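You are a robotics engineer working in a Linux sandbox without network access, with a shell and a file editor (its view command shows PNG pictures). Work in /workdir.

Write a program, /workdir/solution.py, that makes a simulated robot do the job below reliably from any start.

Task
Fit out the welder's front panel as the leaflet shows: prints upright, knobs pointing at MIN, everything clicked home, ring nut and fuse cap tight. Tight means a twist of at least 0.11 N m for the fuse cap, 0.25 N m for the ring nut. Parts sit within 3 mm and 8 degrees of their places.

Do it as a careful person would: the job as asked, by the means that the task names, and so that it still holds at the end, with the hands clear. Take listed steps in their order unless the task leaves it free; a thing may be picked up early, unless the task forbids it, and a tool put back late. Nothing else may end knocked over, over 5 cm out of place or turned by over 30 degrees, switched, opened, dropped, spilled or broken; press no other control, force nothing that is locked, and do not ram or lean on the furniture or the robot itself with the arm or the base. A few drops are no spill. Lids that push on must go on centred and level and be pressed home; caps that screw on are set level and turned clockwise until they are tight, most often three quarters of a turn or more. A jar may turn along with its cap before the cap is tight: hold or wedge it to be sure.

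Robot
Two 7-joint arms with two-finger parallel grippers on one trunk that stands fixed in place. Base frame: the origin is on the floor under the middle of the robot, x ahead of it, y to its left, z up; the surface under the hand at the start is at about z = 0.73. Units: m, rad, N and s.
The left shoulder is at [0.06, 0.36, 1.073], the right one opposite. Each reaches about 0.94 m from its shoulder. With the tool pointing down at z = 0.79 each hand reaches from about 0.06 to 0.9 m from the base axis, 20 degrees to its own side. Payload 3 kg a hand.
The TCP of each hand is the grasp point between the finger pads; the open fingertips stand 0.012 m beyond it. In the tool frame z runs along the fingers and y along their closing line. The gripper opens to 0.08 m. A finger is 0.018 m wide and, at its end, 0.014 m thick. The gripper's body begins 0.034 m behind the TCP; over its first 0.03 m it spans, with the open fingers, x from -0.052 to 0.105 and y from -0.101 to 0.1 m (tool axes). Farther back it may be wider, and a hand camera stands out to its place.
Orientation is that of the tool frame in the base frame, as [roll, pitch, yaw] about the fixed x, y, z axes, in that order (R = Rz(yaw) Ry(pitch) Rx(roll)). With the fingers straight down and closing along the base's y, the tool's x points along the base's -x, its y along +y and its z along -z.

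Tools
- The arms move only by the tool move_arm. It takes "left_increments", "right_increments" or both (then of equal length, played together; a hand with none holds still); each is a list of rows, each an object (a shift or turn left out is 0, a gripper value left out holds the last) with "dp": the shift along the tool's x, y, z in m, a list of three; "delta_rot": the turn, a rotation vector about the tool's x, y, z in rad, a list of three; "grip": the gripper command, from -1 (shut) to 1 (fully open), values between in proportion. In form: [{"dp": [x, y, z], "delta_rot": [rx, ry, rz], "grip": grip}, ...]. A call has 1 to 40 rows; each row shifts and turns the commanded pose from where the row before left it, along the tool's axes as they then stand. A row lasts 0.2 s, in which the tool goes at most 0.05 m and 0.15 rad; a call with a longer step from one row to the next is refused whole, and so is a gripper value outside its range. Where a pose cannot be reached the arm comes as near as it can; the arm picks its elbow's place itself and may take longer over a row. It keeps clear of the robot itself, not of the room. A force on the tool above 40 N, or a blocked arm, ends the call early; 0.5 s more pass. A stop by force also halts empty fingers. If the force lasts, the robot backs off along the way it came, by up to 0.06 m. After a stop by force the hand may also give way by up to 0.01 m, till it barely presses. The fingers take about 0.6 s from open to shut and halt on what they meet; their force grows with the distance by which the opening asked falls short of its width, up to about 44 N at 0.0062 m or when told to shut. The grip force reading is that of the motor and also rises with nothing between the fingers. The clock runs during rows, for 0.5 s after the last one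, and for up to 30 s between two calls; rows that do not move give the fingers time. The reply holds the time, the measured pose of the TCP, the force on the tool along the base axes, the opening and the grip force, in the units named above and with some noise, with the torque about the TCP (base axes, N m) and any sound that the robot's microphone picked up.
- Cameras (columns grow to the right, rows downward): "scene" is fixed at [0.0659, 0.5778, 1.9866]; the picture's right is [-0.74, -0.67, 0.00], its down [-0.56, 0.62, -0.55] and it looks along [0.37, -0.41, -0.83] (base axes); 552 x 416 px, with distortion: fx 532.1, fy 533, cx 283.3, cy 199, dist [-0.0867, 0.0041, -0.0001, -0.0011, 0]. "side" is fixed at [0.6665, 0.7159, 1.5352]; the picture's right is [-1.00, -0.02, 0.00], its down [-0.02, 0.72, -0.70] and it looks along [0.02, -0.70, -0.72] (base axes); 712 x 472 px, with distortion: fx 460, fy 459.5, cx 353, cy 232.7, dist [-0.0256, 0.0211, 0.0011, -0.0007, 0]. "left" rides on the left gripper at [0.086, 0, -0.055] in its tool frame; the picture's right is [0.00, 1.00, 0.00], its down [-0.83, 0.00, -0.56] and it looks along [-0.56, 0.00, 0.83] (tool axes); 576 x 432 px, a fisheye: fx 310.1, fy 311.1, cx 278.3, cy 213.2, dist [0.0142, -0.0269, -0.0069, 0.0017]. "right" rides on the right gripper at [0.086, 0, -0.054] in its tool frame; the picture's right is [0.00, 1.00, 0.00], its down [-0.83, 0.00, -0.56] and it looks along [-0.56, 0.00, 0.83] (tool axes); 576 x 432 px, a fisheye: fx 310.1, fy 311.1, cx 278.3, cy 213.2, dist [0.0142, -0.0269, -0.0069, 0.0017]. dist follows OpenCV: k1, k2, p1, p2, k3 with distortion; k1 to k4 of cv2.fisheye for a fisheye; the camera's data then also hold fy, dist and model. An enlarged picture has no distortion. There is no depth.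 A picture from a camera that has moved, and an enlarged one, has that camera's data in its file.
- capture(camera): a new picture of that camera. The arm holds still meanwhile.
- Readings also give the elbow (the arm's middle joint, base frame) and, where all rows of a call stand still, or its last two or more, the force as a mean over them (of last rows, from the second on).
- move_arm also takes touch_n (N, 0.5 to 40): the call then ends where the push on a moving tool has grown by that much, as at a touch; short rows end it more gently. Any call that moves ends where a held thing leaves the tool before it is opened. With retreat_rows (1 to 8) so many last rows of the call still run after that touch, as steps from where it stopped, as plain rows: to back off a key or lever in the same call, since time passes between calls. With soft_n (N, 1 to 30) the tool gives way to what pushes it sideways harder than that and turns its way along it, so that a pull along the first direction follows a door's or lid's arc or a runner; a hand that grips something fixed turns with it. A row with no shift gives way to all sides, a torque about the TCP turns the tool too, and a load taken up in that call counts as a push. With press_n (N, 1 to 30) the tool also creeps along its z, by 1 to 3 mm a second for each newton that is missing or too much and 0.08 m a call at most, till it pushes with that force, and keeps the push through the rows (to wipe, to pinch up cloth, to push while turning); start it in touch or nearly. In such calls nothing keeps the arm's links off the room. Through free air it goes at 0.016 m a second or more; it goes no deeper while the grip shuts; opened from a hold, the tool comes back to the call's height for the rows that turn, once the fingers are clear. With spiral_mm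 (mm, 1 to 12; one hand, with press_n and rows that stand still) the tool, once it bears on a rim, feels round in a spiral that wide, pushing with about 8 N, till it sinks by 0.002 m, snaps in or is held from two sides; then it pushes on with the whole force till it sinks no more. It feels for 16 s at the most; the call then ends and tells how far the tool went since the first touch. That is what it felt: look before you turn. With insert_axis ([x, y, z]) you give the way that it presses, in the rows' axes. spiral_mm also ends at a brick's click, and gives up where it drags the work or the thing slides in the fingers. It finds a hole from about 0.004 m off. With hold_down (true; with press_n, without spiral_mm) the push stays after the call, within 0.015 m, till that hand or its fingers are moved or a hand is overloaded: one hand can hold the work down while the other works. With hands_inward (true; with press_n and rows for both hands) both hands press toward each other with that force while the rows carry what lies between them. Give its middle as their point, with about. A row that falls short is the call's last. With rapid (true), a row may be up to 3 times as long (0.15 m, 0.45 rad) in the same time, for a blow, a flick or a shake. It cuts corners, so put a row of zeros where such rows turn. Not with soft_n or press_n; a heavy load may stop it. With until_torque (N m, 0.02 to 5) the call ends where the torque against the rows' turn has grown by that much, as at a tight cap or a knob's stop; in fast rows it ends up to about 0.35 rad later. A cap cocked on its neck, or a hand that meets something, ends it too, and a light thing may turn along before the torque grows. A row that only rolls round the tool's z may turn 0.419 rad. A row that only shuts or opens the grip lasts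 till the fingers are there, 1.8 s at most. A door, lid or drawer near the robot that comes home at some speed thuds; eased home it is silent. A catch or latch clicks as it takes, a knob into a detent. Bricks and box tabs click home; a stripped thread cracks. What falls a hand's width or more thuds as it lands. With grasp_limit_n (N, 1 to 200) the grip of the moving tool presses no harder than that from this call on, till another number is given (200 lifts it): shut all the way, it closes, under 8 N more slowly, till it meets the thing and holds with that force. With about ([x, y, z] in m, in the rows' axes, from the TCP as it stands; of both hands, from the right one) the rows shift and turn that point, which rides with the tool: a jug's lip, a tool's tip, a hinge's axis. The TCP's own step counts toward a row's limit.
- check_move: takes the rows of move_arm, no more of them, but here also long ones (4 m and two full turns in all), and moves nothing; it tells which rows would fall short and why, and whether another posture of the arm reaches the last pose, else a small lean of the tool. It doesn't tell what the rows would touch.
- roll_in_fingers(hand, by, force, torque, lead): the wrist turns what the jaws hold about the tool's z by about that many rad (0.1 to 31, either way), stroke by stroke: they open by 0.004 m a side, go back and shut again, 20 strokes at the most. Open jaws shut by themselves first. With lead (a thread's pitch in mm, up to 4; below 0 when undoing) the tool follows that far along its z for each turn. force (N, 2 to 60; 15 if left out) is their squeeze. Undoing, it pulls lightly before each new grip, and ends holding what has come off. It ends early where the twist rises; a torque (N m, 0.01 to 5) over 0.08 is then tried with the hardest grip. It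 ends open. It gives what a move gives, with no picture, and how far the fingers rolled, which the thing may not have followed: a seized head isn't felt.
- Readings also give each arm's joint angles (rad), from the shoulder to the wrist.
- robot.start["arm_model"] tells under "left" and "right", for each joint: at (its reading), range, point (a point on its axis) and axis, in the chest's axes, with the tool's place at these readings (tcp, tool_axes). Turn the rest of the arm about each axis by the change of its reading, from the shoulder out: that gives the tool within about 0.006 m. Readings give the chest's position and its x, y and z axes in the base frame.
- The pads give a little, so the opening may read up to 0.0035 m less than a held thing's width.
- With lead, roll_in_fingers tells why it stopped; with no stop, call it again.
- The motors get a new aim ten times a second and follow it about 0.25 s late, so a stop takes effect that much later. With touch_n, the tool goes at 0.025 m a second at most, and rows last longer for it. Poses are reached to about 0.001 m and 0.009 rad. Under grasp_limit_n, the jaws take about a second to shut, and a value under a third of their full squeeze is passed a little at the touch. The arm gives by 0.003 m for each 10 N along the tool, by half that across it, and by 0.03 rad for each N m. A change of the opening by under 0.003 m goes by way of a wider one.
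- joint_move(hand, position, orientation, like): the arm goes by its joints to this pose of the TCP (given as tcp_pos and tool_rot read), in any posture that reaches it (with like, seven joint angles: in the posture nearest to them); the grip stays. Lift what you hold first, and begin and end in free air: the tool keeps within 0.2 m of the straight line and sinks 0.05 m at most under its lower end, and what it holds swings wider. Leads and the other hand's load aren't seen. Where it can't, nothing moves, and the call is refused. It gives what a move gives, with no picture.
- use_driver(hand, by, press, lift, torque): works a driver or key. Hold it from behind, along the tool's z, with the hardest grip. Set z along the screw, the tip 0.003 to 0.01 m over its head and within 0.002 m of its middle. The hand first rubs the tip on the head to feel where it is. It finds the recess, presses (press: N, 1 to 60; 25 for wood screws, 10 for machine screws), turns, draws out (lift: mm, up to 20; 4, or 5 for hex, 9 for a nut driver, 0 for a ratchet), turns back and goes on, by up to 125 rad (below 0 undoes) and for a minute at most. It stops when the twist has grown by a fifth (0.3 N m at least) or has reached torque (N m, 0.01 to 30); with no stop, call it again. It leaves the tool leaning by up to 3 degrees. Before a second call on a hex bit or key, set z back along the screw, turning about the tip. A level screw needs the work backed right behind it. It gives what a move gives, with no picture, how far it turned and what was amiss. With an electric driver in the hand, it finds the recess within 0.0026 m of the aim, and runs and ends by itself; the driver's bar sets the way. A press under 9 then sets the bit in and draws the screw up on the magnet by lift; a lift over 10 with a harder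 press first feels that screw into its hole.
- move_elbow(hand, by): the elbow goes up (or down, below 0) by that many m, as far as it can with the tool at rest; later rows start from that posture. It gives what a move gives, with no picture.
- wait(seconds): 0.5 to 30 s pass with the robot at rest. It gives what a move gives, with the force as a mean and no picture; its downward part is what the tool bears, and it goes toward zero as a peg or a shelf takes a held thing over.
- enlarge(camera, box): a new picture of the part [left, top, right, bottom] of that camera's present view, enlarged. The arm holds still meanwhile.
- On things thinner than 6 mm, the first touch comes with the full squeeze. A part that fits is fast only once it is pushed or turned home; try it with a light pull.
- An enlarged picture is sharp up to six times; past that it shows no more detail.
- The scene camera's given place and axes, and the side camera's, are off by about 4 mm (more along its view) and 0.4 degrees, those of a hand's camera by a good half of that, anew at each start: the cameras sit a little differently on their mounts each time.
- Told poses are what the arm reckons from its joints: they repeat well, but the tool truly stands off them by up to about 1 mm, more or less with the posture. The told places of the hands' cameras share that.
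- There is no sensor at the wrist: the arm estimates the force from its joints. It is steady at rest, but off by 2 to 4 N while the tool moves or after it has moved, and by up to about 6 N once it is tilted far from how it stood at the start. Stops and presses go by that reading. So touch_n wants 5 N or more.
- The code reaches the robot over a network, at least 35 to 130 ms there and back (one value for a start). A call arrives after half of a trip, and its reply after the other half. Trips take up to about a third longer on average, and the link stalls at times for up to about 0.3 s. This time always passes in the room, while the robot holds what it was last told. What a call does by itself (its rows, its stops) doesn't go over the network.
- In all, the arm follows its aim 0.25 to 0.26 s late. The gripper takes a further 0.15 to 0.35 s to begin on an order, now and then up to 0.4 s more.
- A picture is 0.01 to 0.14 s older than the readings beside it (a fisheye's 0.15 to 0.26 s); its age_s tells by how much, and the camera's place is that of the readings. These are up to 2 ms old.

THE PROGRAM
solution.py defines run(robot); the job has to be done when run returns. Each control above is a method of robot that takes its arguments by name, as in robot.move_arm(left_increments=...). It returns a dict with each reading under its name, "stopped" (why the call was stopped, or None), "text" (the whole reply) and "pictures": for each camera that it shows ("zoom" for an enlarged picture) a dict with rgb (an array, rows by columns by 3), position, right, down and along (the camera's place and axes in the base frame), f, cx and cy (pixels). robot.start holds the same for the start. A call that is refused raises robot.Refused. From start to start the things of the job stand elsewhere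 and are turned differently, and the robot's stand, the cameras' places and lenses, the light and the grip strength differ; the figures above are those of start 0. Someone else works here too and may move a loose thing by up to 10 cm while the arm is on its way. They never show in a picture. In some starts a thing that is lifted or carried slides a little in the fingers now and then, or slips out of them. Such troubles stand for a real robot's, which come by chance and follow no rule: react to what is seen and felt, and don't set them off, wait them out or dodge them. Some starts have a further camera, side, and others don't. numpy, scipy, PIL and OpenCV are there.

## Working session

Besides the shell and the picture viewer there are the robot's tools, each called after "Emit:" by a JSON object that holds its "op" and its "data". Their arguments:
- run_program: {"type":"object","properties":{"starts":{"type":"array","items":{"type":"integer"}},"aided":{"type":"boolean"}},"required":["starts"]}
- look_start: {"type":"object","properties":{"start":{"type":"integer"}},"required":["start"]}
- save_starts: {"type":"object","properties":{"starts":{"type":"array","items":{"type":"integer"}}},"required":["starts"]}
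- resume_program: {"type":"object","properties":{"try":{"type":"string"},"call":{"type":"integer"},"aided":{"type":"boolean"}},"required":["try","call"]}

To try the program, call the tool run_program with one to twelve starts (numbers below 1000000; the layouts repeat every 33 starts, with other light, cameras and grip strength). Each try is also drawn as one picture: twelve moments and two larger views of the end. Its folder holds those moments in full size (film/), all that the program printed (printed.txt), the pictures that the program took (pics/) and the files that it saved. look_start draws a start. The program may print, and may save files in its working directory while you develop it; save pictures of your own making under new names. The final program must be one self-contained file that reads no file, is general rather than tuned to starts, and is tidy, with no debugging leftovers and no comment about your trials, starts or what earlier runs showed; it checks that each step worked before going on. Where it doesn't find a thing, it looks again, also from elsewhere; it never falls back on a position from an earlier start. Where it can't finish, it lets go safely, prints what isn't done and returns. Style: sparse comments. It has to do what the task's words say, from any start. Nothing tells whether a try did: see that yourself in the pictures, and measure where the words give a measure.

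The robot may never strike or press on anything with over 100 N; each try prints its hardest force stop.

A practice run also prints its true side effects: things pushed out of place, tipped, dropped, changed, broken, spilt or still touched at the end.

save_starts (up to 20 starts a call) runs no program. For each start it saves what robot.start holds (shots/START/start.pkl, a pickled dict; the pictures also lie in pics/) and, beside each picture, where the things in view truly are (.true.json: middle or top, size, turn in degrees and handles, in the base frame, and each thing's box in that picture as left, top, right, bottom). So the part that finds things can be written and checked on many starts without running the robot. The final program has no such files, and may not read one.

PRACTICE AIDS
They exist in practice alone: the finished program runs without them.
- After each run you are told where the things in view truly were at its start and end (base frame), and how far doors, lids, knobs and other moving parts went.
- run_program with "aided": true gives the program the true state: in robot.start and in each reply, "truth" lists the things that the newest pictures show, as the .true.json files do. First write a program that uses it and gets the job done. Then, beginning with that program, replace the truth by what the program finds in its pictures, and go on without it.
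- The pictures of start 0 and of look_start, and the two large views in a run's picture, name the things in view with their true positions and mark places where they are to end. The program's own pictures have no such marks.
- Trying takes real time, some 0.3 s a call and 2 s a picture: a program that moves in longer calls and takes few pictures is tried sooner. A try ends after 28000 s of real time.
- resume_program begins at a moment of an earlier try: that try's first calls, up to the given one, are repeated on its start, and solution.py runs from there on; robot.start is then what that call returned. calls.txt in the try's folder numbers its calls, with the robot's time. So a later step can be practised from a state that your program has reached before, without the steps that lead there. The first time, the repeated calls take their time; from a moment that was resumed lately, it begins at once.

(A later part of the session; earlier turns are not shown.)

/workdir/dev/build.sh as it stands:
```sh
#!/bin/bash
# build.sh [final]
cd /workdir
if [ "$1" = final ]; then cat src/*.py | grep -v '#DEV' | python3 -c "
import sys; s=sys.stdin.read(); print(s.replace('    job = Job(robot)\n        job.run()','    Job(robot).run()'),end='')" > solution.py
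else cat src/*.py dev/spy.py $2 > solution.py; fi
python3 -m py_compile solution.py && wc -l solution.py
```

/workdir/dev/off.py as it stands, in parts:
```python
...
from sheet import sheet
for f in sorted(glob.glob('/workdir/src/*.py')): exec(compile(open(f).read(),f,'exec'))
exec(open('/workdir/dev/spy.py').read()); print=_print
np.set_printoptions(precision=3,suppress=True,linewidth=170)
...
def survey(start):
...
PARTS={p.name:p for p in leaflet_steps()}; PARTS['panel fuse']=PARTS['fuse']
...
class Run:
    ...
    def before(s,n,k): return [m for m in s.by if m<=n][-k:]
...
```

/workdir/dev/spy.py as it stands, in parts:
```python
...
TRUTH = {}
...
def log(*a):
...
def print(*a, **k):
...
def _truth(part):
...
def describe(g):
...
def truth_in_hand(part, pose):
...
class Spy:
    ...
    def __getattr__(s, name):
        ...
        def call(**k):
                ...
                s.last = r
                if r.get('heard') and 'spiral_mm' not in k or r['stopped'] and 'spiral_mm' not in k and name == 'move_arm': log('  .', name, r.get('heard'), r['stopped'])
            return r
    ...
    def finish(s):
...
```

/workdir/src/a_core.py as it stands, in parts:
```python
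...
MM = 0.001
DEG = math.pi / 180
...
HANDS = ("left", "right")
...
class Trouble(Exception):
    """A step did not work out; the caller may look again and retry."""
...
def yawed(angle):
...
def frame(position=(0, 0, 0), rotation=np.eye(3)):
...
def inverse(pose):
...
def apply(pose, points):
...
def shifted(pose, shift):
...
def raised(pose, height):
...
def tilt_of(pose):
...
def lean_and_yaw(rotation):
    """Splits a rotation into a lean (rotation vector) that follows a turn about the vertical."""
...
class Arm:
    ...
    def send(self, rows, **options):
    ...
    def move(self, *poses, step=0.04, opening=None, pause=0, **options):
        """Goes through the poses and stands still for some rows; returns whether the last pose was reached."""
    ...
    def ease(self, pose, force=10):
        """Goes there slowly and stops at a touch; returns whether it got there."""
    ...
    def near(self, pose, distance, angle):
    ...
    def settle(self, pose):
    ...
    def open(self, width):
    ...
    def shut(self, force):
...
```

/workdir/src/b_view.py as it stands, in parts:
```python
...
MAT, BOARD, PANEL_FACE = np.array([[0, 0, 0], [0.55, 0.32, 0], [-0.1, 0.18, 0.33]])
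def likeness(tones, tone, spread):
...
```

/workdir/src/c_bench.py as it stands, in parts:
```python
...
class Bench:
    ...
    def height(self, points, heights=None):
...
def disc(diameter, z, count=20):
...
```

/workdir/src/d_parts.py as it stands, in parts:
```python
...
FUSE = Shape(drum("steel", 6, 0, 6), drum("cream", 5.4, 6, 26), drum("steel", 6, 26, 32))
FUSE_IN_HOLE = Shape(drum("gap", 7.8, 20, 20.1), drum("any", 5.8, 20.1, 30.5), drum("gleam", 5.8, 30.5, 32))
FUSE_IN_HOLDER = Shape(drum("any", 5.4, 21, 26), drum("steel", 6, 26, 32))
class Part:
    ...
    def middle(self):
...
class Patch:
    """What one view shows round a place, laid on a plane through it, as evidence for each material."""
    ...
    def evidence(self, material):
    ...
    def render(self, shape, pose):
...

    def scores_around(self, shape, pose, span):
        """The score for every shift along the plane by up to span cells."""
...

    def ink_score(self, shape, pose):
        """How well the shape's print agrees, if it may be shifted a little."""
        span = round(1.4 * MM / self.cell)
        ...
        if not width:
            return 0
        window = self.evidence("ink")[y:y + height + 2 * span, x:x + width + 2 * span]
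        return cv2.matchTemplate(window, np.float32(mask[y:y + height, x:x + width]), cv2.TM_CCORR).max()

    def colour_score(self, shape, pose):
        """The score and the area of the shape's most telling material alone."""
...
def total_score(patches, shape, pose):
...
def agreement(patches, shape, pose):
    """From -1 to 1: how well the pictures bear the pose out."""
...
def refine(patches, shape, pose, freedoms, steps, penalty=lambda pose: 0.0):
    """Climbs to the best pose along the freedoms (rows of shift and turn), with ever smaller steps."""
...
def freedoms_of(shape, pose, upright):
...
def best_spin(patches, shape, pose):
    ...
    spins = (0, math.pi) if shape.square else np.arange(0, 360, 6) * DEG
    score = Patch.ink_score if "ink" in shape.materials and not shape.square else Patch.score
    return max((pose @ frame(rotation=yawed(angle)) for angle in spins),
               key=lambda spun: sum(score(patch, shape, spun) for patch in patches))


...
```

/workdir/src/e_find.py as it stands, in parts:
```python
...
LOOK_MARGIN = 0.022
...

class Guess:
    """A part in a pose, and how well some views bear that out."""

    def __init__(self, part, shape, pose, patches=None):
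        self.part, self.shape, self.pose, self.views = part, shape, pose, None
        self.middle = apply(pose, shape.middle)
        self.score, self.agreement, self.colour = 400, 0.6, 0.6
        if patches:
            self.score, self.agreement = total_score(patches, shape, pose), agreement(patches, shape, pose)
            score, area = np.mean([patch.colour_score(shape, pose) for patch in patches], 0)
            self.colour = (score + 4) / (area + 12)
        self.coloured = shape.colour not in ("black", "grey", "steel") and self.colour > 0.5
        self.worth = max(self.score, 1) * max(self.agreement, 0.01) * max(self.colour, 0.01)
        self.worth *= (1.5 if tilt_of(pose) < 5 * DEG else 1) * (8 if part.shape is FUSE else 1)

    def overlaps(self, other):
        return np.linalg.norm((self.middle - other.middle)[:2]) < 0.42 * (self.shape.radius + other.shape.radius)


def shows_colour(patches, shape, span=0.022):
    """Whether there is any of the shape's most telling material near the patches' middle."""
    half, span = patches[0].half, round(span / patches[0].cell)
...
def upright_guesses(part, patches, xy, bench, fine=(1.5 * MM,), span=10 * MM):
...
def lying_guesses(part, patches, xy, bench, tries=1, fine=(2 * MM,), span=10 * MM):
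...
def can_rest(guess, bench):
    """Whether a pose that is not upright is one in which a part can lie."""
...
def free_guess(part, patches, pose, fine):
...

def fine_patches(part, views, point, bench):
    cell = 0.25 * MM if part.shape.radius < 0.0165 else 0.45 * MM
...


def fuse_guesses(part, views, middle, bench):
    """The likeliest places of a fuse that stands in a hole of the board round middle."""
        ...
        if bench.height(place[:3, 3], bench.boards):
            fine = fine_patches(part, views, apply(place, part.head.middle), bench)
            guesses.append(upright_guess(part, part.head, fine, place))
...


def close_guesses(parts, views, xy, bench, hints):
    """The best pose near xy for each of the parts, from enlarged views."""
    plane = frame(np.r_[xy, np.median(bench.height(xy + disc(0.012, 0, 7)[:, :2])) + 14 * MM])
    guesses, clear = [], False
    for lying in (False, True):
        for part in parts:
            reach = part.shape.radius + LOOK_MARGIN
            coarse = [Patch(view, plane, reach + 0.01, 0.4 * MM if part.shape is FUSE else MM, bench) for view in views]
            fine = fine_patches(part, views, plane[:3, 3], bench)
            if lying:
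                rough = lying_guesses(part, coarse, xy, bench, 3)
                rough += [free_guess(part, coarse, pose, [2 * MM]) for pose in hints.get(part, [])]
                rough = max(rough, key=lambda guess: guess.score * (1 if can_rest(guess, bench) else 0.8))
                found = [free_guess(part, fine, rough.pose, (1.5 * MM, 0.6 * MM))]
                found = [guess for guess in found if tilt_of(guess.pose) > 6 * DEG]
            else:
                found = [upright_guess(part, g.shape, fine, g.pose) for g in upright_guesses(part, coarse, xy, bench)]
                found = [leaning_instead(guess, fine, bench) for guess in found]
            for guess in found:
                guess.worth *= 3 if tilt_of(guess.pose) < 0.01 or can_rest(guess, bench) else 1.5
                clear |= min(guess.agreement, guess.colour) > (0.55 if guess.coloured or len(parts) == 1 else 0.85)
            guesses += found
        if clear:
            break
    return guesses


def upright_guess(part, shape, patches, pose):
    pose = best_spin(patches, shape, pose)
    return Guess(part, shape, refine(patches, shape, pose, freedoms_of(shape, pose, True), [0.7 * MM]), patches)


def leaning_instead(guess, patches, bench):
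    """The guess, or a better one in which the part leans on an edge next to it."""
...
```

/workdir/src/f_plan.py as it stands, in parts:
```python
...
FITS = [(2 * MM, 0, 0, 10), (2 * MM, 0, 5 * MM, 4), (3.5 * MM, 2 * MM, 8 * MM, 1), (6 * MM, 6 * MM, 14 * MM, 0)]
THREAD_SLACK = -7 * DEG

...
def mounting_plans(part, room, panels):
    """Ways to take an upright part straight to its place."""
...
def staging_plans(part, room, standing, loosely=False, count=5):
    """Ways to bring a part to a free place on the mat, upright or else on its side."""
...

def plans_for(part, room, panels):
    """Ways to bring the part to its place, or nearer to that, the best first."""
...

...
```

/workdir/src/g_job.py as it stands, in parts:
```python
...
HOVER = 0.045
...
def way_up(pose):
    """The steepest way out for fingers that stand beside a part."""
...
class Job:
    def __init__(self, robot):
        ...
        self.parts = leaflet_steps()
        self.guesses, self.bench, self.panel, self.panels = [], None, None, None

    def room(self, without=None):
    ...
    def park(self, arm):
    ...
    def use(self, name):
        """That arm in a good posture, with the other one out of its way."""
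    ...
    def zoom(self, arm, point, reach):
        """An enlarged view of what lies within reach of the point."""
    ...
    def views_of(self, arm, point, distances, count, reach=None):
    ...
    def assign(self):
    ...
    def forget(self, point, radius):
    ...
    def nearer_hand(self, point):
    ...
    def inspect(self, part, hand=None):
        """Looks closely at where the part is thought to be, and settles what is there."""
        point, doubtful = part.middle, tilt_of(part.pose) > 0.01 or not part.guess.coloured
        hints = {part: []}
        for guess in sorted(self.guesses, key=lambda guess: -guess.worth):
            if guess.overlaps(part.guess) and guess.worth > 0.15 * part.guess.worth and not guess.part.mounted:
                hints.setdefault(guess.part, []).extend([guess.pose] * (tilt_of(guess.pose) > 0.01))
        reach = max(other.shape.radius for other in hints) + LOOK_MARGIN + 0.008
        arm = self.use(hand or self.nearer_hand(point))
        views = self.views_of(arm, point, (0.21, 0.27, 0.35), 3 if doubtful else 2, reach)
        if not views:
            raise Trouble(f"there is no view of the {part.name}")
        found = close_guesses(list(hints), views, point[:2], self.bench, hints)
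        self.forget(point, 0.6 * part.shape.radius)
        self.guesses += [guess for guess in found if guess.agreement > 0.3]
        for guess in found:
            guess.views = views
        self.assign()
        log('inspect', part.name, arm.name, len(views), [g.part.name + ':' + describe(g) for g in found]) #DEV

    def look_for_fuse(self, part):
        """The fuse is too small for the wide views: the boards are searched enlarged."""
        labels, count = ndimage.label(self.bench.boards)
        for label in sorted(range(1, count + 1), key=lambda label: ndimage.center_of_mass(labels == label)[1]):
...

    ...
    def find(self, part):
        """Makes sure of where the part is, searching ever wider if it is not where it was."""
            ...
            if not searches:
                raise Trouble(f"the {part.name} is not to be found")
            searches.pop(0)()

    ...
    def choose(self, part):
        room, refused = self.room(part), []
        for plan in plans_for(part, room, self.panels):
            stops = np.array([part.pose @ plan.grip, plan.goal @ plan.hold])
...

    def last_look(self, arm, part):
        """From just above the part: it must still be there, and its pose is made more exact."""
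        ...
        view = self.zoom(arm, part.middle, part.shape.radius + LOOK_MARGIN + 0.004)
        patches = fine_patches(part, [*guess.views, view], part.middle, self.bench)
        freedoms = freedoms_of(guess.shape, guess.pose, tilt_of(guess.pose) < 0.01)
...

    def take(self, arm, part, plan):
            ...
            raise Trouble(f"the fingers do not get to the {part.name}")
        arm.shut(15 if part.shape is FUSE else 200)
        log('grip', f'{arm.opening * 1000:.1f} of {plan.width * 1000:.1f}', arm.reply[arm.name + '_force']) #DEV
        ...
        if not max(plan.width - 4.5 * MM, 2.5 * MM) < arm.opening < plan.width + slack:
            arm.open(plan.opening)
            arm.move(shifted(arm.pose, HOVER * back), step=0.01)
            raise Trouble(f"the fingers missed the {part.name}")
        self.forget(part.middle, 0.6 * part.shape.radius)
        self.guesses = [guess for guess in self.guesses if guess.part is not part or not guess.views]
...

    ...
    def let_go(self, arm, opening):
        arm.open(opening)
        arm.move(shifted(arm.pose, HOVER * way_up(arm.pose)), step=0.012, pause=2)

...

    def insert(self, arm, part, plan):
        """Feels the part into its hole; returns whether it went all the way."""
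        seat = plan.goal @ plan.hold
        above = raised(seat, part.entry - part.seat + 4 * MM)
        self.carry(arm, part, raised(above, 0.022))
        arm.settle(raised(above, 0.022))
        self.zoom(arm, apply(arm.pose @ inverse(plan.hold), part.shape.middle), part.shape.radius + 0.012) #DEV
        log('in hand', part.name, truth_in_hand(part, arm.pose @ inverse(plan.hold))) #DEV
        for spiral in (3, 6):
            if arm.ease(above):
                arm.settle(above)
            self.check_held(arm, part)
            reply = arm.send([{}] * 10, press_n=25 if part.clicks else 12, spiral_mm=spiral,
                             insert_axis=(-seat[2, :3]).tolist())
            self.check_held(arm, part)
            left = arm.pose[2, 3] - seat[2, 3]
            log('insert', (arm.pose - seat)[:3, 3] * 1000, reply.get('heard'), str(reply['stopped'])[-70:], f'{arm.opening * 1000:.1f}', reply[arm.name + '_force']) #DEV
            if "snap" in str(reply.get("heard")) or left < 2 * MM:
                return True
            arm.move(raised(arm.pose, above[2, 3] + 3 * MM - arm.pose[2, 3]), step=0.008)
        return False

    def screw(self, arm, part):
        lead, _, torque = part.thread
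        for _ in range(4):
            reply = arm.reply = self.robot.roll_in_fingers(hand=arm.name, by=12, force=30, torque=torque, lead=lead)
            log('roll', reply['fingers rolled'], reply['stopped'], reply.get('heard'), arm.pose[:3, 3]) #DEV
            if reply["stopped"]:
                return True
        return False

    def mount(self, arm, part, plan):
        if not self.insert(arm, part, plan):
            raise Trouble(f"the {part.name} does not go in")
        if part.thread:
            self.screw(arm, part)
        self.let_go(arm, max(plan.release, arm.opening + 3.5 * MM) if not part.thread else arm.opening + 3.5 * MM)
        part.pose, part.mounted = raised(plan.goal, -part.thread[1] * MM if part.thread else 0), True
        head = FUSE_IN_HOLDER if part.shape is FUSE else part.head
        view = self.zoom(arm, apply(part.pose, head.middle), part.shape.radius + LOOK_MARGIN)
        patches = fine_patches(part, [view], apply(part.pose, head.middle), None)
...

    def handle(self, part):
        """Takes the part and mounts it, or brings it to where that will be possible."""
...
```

View /workdir/view/a.png

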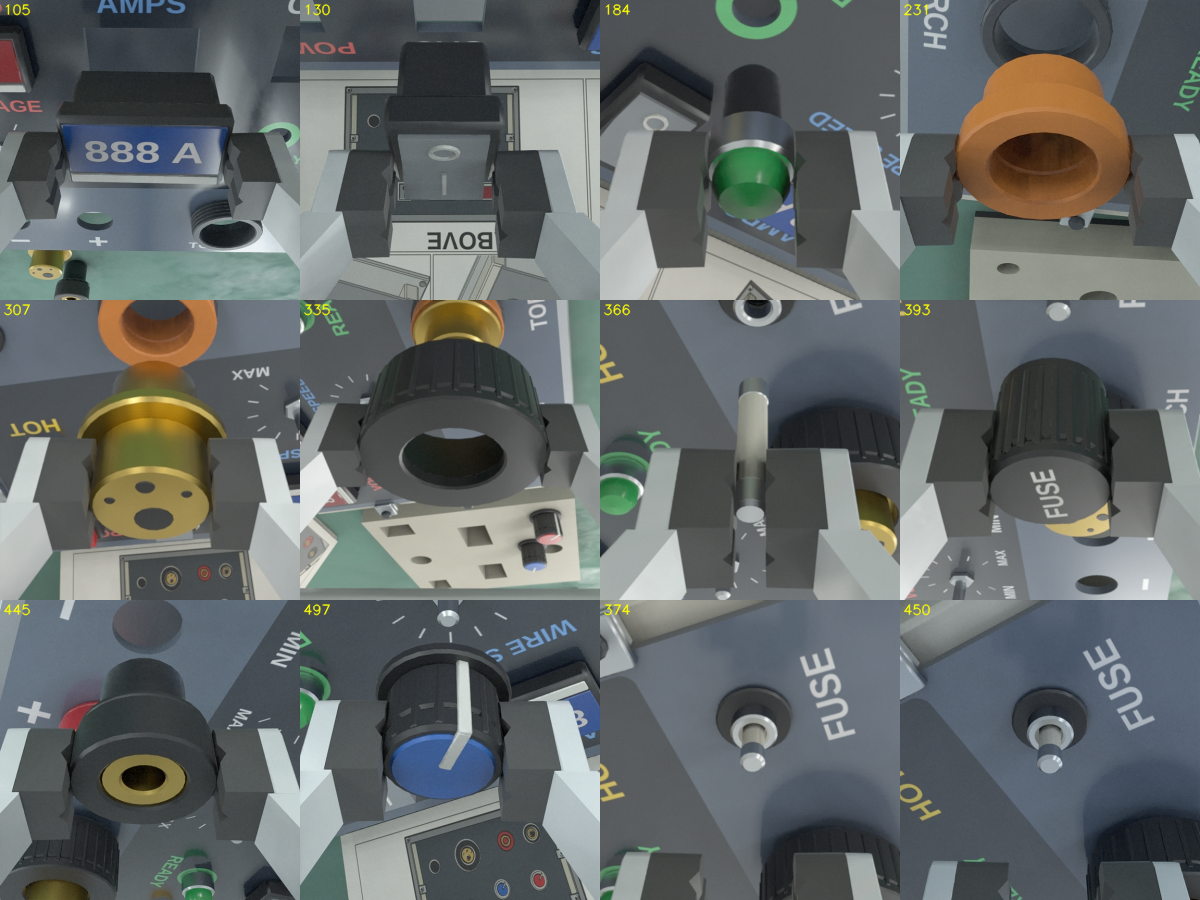

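```bash
cd /workdir; cat > dev/ed.py <<'E'
A,B,C,D,E_,F,G=['/workdir/src/'+x for x in 'a_core.py b_view.py c_bench.py d_parts.py e_find.py f_plan.py g_job.py'.split()]
def sub(f,a,b):
    s=open(f).read(); assert s.count(a)==1,(f,a,s.count(a)); open(f,'w').write(s.replace(a,b))
def between(f,a,b,new):
    "replace from the start of a up to (not including) b"
    s=open(f).read(); assert s.count(a)==1,(f,a,s.count(a)); i=s.index(a); j=s.index(b,i+len(a)) if b else len(s); open(f,'w').write(s[:i]+new+s[j:])
E
python3 - <<'E'
exec(open('/workdir/dev/ed.py').read())
between(E_,'def fine_patches(','def fuse_guesses','''def fine_patches(parts, views, point, bench):
    radii = [part.shape.radius for part in parts]
    cell = 0.25 * MM if min(radii) < 0.0165 else 0.45 * MM
    return [Patch(view, frame(point), max(radii) + LOOK_MARGIN, cell, bench) for view in views]


''')
sub(E_,'fine = fine_patches(part, views, apply(place','fine = fine_patches([part], views, apply(place')
between(E_,'def close_guesses(','def upright_guess(','''def close_guesses(parts, views, xy, bench, hints):
    """The best poses near xy for each of the parts, from enlarged views."""
    plane = frame(np.r_[xy, np.median(bench.height(xy + disc(0.012, 0, 7)[:, :2])) + 14 * MM])
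    reach = max(part.shape.radius for part in parts) + LOOK_MARGIN + 0.01
    cell = 0.4 * MM if parts[0].shape is FUSE else MM
    coarse = [Patch(view, plane, reach, cell, bench) for view in views]
    fine = fine_patches(parts, views, plane[:3, 3], bench)
    guesses = [leaning_instead(upright_guess(part, rough.shape, fine, rough.pose), fine, bench)
               for part in parts for rough in upright_guesses(part, coarse, xy, bench)]
    best = max(guesses, key=lambda guess: guess.score, default=None)
    if not (best and min(best.agreement, best.colour) > 0.55 and (best.coloured or best.shape is FUSE_IN_HOLE)):
        for part in parts:
            rough = lying_guesses(part, coarse, xy, bench, 4)
            rough += [free_guess(part, coarse, pose, [2 * MM]) for pose in hints.get(part, [])]
            rough.sort(key=lambda guess: -guess.score * (1 if can_rest(guess, bench) else 0.8))
            found = [free_guess(part, fine, guess.pose, (1.5 * MM, 0.6 * MM)) for guess in rough[:2]]
            guesses += [guess for guess in found if tilt_of(guess.pose) > 6 * DEG]
    guesses = [guess for guess in guesses if guess.agreement > 0.3 and np.linalg.norm(guess.middle[:2] - xy) < 0.025]
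    for guess in guesses:
        guess.views = views
        guess.worth *= 3 * (guess.score / max(other.score for other in guesses)) ** 6
        guess.worth *= 1 if tilt_of(guess.pose) < 0.01 or can_rest(guess, bench) else 0.5
        if "ink" in guess.shape.materials:
            score, area = np.mean([patch.ink_score(guess.shape, guess.pose) for patch in fine], 0)
            guess.worth *= np.clip((score + 2) / (area + 2), 0.25, 1)
    return guesses


''')
sub(D,'''        """How well the shape's print agrees, if it may be shifted a little."""''','''        """The score and the area of the shape's print, which may be shifted a little."""''')
sub(D,'''            return 0
        window = self.evidence("ink")[y:y + height + 2 * span, x:x + width + 2 * span]
        return cv2.matchTemplate(window, np.float32(mask[y:y + height, x:x + width]), cv2.TM_CCORR).max()
''','''            return 0, 0
        window = self.evidence("ink")[y:y + height + 2 * span, x:x + width + 2 * span]
        scores = cv2.matchTemplate(window, np.float32(mask[y:y + height, x:x + width]), cv2.TM_CCORR)
        return scores.max(), np.count_nonzero(mask * self.seen[span:-span, span:-span]) * (self.cell / MM) ** 2
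''')
sub(D,'''    score = Patch.ink_score if "ink" in shape.materials and not shape.square else Patch.score
    return max((pose @ frame(rotation=yawed(angle)) for angle in spins),
               key=lambda spun: sum(score(patch, shape, spun) for patch in patches))
''','''    poses = [pose @ frame(rotation=yawed(angle)) for angle in spins]
    if "ink" in shape.materials and not shape.square:
        return max(poses, key=lambda spun: sum(patch.ink_score(shape, spun)[0] for patch in patches))
    return max(poses, key=lambda spun: total_score(patches, shape, spun))
''')
sub(D,'''    def scores_around(self''','''    def bare(self, shape, pose):
        """The share of the shape's outline in which the mat or a board shows."""
        tones = self.tones[(self.render(shape, pose) > 0) & self.seen]
        ground = np.maximum(likeness(tones, MAT, 0.09), likeness(tones, BOARD, 0.05) * (tones[:, 0] > 0))
        return np.count_nonzero(ground > 0.5) / max(len(tones), 100 * (MM / self.cell) ** 2)

    def scores_around(self''')
# planner
sub(F,'THREAD_SLACK = -7 * DEG','THREAD_SLACK = 8 * DEG')
between(F,'def plans_for(',None,'''def plans_for(part, room, panels, failures=()):
    """Ways to bring the part to its place, or nearer to that, the best first.

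    failures: the hands and tool poses with which taking it has not worked."""
    plans = []

    def consider(more):
        for plan in more:
            plan.cost += 6 * sum(hand == plan.hand and np.abs((part.pose @ plan.grip - pose) * (1, 1, 1, 20)).max() < 0.3
                                 for hand, pose in failures)
        plans.extend(more)
        return min((plan.cost for plan in plans), default=np.inf)

    best = consider(mounting_plans(part, room, panels) if tilt_of(part.pose) < 0.01 else [])
    if best > 3.5 and part.shape is not FUSE:
        best = consider(staging_plans(part, room, True))
    if best > 9 and part.shape.square:
        best = consider(staging_plans(part, room, True, loosely=True))
    if best > 14 and tilt_of(part.pose) > 40 * DEG:
        consider(staging_plans(part, room, False))
    return sorted(plans, key=lambda plan: plan.cost)
''')
# job
sub(G,"self.guesses, self.bench, self.panel, self.panels = [], None, None, None","self.guesses, self.failures = [], []\n        self.bench, self.panel, self.panels = None, None, None")
between(G,'''        point, doubtful = part.middle''','''    def look_for_fuse''','''        point, doubtful = part.middle, tilt_of(part.pose) > 0.01 or not part.guess.coloured
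        hints = {part: []}
        for guess in sorted(self.guesses, key=lambda guess: -guess.worth):
            if guess.overlaps(part.guess) and guess.worth > 0.15 * part.guess.worth and not guess.part.mounted:
                hints.setdefault(guess.part, []).extend([guess.pose] * (tilt_of(guess.pose) > 0.01))
        for other in self.parts:
            unsure = not (other.mounted or other.guess and other.guess.coloured and other.guess.agreement > 0.45)
            if doubtful and unsure and FUSE not in (part.shape, other.shape):
                hints.setdefault(other, [])
        reach = max(other.shape.radius for other in hints) + LOOK_MARGIN + 0.008
        arm = self.use(hand or self.nearer_hand(point))
        views = self.views_of(arm, point, (0.21, 0.27, 0.35), 3 if doubtful else 2, reach)
        if not views:
            raise Trouble(f"there is no view of the {part.name}")
        self.forget(point, 0.6 * part.shape.radius)
        found = close_guesses(list(hints), views, point[:2], self.bench, hints)
        self.guesses += found
        self.assign()
        log('inspect', part.name, arm.name, len(views), [g.part.name + ':' + describe(g) for g in sorted(found, key=lambda g: -g.worth)[:3]]) #DEV

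''')
sub(G,"for plan in plans_for(part, room, self.panels):","for plan in plans_for(part, room, self.panels, self.failures):")
between(G,'''        patches = fine_patches(part, [*guess.views, view]''','''        arm.shut(15''','''        *earlier, last = fine_patches([part], [*guess.views, view], part.middle, self.bench)
        alone = refine([last], guess.shape, guess.pose, np.eye(6)[:2], [3 * MM])
        here, there = (agreement([last], guess.shape, pose) for pose in (guess.pose, alone))
        log('last look', describe(Guess(part, guess.shape, guess.pose, [last])), f'bare {last.bare(guess.shape, guess.pose):.2f} there {there:.2f} alone', (alone - guess.pose)[:3, 3] * 1000) #DEV
        if (last.bare(guess.shape, guess.pose) > 0.3 and here < 0.3
                or np.linalg.norm((alone - guess.pose)[:3, 3]) > 3.5 * MM and there > max(here + 0.15, 0.4)):
            raise Trouble(f"the {part.name} has moved")
        if here > 0.5 * guess.agreement:
            freedoms = freedoms_of(guess.shape, guess.pose, tilt_of(guess.pose) < 0.01)
            part.pose = refine([last] * len(earlier) + earlier, guess.shape, guess.pose, freedoms, [0.7 * MM])

    def take(self, arm, part, plan):
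        grip = part.pose @ plan.grip
        back = way_up(grip)
        if not self.travel(arm, shifted(grip, HOVER * back), self.room(part), opening=plan.opening, pause=2):
            self.failures.append((arm.name, grip))
            self.park(arm)
            raise Trouble(f"the arm does not get to the {part.name}")
        self.last_look(arm, part)
        grip = part.pose @ plan.grip
        self.failures.append((arm.name, grip))
        arm.settle(shifted(grip, 0.7 * HOVER * back))
        if not arm.ease(grip) or not arm.settle(grip):
            log('blocked', (arm.pose - grip)[:3, 3] * 1000, arm.reply['stopped']) #DEV
            arm.move(shifted(arm.pose, HOVER * back), step=0.01)
            raise Trouble(f"the fingers do not get to the {part.name}")
''')
sub(G,'''            arm.open(plan.opening)
            arm.move(shifted(arm.pose, HOVER * back), step=0.01)
            raise Trouble(f"the fingers missed the {part.name}")
''','''            self.let_go(arm, plan.opening)
            raise Trouble(f"the fingers missed the {part.name}")
        self.failures.pop()
''')
sub(G,'''        arm.open(opening)
        arm.move(shifted(arm.pose, HOVER * way_up''','''        arm.open(max(opening, arm.opening + 4 * MM))
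        arm.move(shifted(arm.pose, HOVER * way_up''')
between(G,'''    def insert(self''','''    def handle(self''','''    def insert(self, arm, part, plan):
        """Feels the part into its hole; returns whether it went in."""
        seat, depth = plan.goal @ plan.hold, part.entry - part.seat
        above = raised(seat, depth + 4 * MM)
        self.carry(arm, part, raised(above, 0.022))
        arm.settle(raised(above, 0.022))
        self.zoom(arm, apply(arm.pose @ inverse(plan.hold), part.shape.middle), part.shape.radius + 0.012) #DEV
        log('in hand', part.name, truth_in_hand(part, arm.pose @ inverse(plan.hold))) #DEV
        pressing = {"insert_axis": (-seat[2, :3]).tolist(), "press_n": 25 if part.clicks else 12}
        for spiral in (3, 6):
            arm.heard = ""
            if arm.ease(above):
                arm.settle(above)
            self.check_held(arm, part)
            arm.send([{}] * 10, spiral_mm=spiral, **pressing)
            self.check_held(arm, part)
            log('insert', (arm.pose - seat)[:3, 3] * 1000, arm.heard, str(arm.reply['stopped'])[-70:], f'{arm.opening * 1000:.1f}', arm.reply[arm.name + '_force']) #DEV
            sunk = arm.pose[2, 3] - seat[2, 3] < 0.33 * depth
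            if part.clicks and sunk and "snap" not in arm.heard:
                arm.send([{}] * 8, **pressing | {"press_n": 30})
                log('press', (arm.pose - seat)[:3, 3] * 1000, arm.heard) #DEV
            if "snap" in arm.heard or sunk and not part.clicks:
                return True
            arm.move(raised(arm.pose, above[2, 3] + 3 * MM - arm.pose[2, 3]), step=0.008)
        return False

    def screw(self, arm, part, plan):
        """Turns the part till it is tight; returns whether it went far enough for that to be so."""
        lead, travel, torque = part.thread
        seat, rolled = plan.goal @ plan.hold, 0
        if not arm.near(seat, 2.5 * MM, 0.03):
            arm.open(arm.opening + 5 * MM)
            arm.ease(seat)
        while rolled < 40:
            reply = arm.reply = self.robot.roll_in_fingers(hand=arm.name, by=12, force=30, torque=torque, lead=lead)
            log('roll', reply['fingers rolled'], reply['stopped'], reply.get('heard'), arm.pose[:3, 3]) #DEV
            rolled += max(reply["fingers rolled"], 1)
            if reply["stopped"] and rolled > 0.7 * 2 * math.pi * travel / lead:
                return True
        return False

    def mount(self, arm, part, plan):
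        if not self.insert(arm, part, plan):
            raise Trouble(f"the {part.name} does not go in")
        if part.thread:
            self.screw(arm, part, plan)
        self.let_go(arm, 0 if part.thread else plan.release)
        part.pose, part.mounted = raised(plan.goal, -part.thread[1] * MM if part.thread else 0), True
        head = FUSE_IN_HOLDER if part.shape is FUSE else part.head
        view = self.zoom(arm, apply(part.pose, head.middle), part.shape.radius + LOOK_MARGIN)
        patches = fine_patches([part], [view], apply(part.pose, head.middle), None)
        pose = refine(patches, head, best_spin(patches, head, part.pose), [np.eye(6)[2], np.eye(6)[5]], [1.5 * MM, 0.5 * MM])
        log('mounted', describe(Guess(part, head, pose, patches)), f'dz {(pose - part.pose)[2, 3] * 1000:.1f} yaw {lean_and_yaw(pose[:3, :3] @ self.panel[:3, :3].T)[1] / DEG:.1f}') #DEV
        self.assign()

''')
sub('/workdir/dev/spy.py',"log('  .', name, r.get('heard'), r['stopped'])","log('  .', name, r.get('heard'), r['stopped'], [np.round(r[h + '_tcp_pos'], 3).tolist() for h in HANDS if h + '_increments' in k])")
E
cat > dev/odd.py <<'E'

def run(robot):
    "only the awkward parts, until they can be mounted directly"
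    robot = Spy(robot); job = Job(robot); robot.job = job
    try:
        job.survey()
        for part in job.parts:
            if part.shape is FUSE: continue
            t = _truth(part)
            def easy():
                return part.pose is not None and tilt_of(part.pose) < .01 and (p := plans_for(part, job.room(part), job.panels)) and p[0].final and p[0].cost < 5
            if t and t['tilt'] < 3 and easy() and np.linalg.norm(part.middle - t['centre']) < .005: continue
            log('ODD', part.name, t and t['centre'], t and t['tilt'])
            for attempt in range(6):
                try:
                    job.find(part)
                    if easy(): log('EASY', part.name, describe(part.guess)); break
                    job.handle(part)
                    if part.mounted: log('EASY mounted', part.name); break
                except Trouble as e:
                    print(e)
                    if 'no way' in str(e) or 'be found' in str(e): break
            else: print('GAVE UP', part.name)
    finally:
        robot.finish()
E
export OMP_NUM_THREADS=1; python3 - <<'E'
exec(open('/workdir/dev/off.py').read())
import time
for r,n,names,tn in (('014_start37',135,['gas rocker','fuse cap','voltage knob','ring nut'],'gas rocker'),('014_start37',519,['voltage knob','gas rocker'],'gas rocker'),('014_start37',540,['voltage knob','gas rocker'],'gas rocker'),('014_start37',378,['ring nut','fuse cap','voltage knob'],'ring nut'),('014_start39',534,['voltage knob','speed knob','fuse cap','gas rocker'],'voltage knob'),('014_start53',539,['speed knob','fuse cap','gas rocker'],'speed knob'),('014_start34',269,['torch connector','fuse cap','ring nut'],'torch connector'),('012_start34',733,['fuse cap','gas rocker','voltage knob'],'fuse cap')):
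    R=Run(r); V=[R.view(m) for m in R.before(n,2 if n==269 else 3)]; TRUTH.update(R.by[R.before(n,1)[0]]['truth']); t=time.time()
    G=close_guesses([PARTS[x] for x in names],V,np.array(TRUTH[tn]['centre'][:2])+.003,R.B,{})
    print(tn,f'{time.time()-t:.1f}s',[g.part.name+':'+describe(g) for g in sorted(G,key=lambda g:-g.worth)[:4]])
E
```

```text
gas rocker 8.6s ['gas rocker:74/35/w749 e-1.3,-0.0 T82/82', 'gas rocker:74/34/w723 e-1.3,-0.1 T82/82', 'fuse cap:83/81/w125 FAR@0.857,0.110 T89/0', 'voltage knob:78/33/w78 FAR@0.859,0.114 T128/101']
gas rocker 2.7s ['gas rocker:87/79/w2499 e-1.3,-0.2 T80/82', 'gas rocker:87/79/w2499 e-1.3,-0.2 T80/82', 'gas rocker:67/64/w172 e-1.3,-0.6,z2.7 T0/82', 'voltage knob:94/33/w86 FAR@0.833,0.260 T121/101']
gas rocker 2.2s ['gas rocker:92/68/w2186 e0.5,-0.4 T83/82', 'gas rocker:92/68/w2186 e0.5,-0.4 T83/82', 'voltage knob:88/33/w195 FAR@0.454,0.002 T172/101', 'voltage knob:88/33/w96 FAR@0.454,0.003 T162/101']
ring nut 5.7s ['ring nut:90/90/w7193 e0.7,-0.6', 'voltage knob:97/33/w39 FAR@0.806,-0.314 T174/101', 'voltage knob:97/33/w39 FAR@0.806,-0.314 T174/101', 'fuse cap:96/95/w31 FAR@0.805,-0.314 T107/0']
voltage knob 7.3s ['voltage knob:89/33/w744 e0.2,-0.5,z1.4 T154/154', 'speed knob:89/33/w744 FAR@0.579,0.097 T154/0', 'voltage knob:89/33/w743 e0.0,-0.5,z1.4 T154/154', 'speed knob:89/33/w743 FAR@0.579,0.097 T154/0']
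speed knob 4.0s ['fuse cap:68/68/w180 FAR@0.451,0.000 T95/0', 'speed knob:83/6/w111 e0.0,0.6 T100/101', 'fuse cap:63/62/w93 FAR@0.451,0.001 y-67.9', 'fuse cap:66/66/w87 FAR@0.452,-0.001 T167/0']
torch connector 1.3s ['torch connector:68/68/w1434 e0.5,0.4 T68/69']
fuse cap 4.7s ['fuse cap:92/86/w2490 e0.3,-1.1 y0.5', 'fuse cap:81/80/w578 e0.3,-1.2 T179/0', 'fuse cap:80/80/w576 e0.3,-1.2 T179/0', 'voltage knob:75/4/w8 FAR@0.621,-0.372 T85/0']
```

```bash
cd /workdir; python3 - <<'E'
exec(open('/workdir/dev/ed.py').read())
between(E_,'''class Guess:''','''    def overlaps''','''class Guess:
    """A part in a pose, and how well some views bear that out."""

    def __init__(self, part, shape, pose, patches=None):
        self.part, self.shape, self.pose = part, shape, pose
        self.middle = apply(pose, shape.middle)
        self.views, self.credit = None, 8 if part.shape is FUSE else 1
        self.score, self.agreement, self.colour = 400, 0.6, 0.6
        if patches:
            self.score, self.agreement = total_score(patches, shape, pose), agreement(patches, shape, pose)
            score, area = np.mean([patch.colour_score(shape, pose) for patch in patches], 0)
            self.colour = (score + 4) / (area + 12)
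        self.coloured = shape.colour not in ("black", "grey", "steel") and self.colour > 0.5
        self.upright = tilt_of(pose) < 0.01

    @property
    def worth(self):
        colour = max(self.colour, 0.3 if self.views else 0.01)
        return max(self.score, 1) * max(self.agreement, 0.01) * colour * self.credit * (1.5 if self.upright else 1)

''')
s=open(E_).read(); s=s.replace('guess.worth *=','guess.credit *=').replace('1 if tilt_of(guess.pose) < 0.01 or can_rest','1 if guess.upright or can_rest'); open(E_,'w').write(s)
E
dev/build.sh dev dev/odd.py
```

```text
2023 solution.py
```

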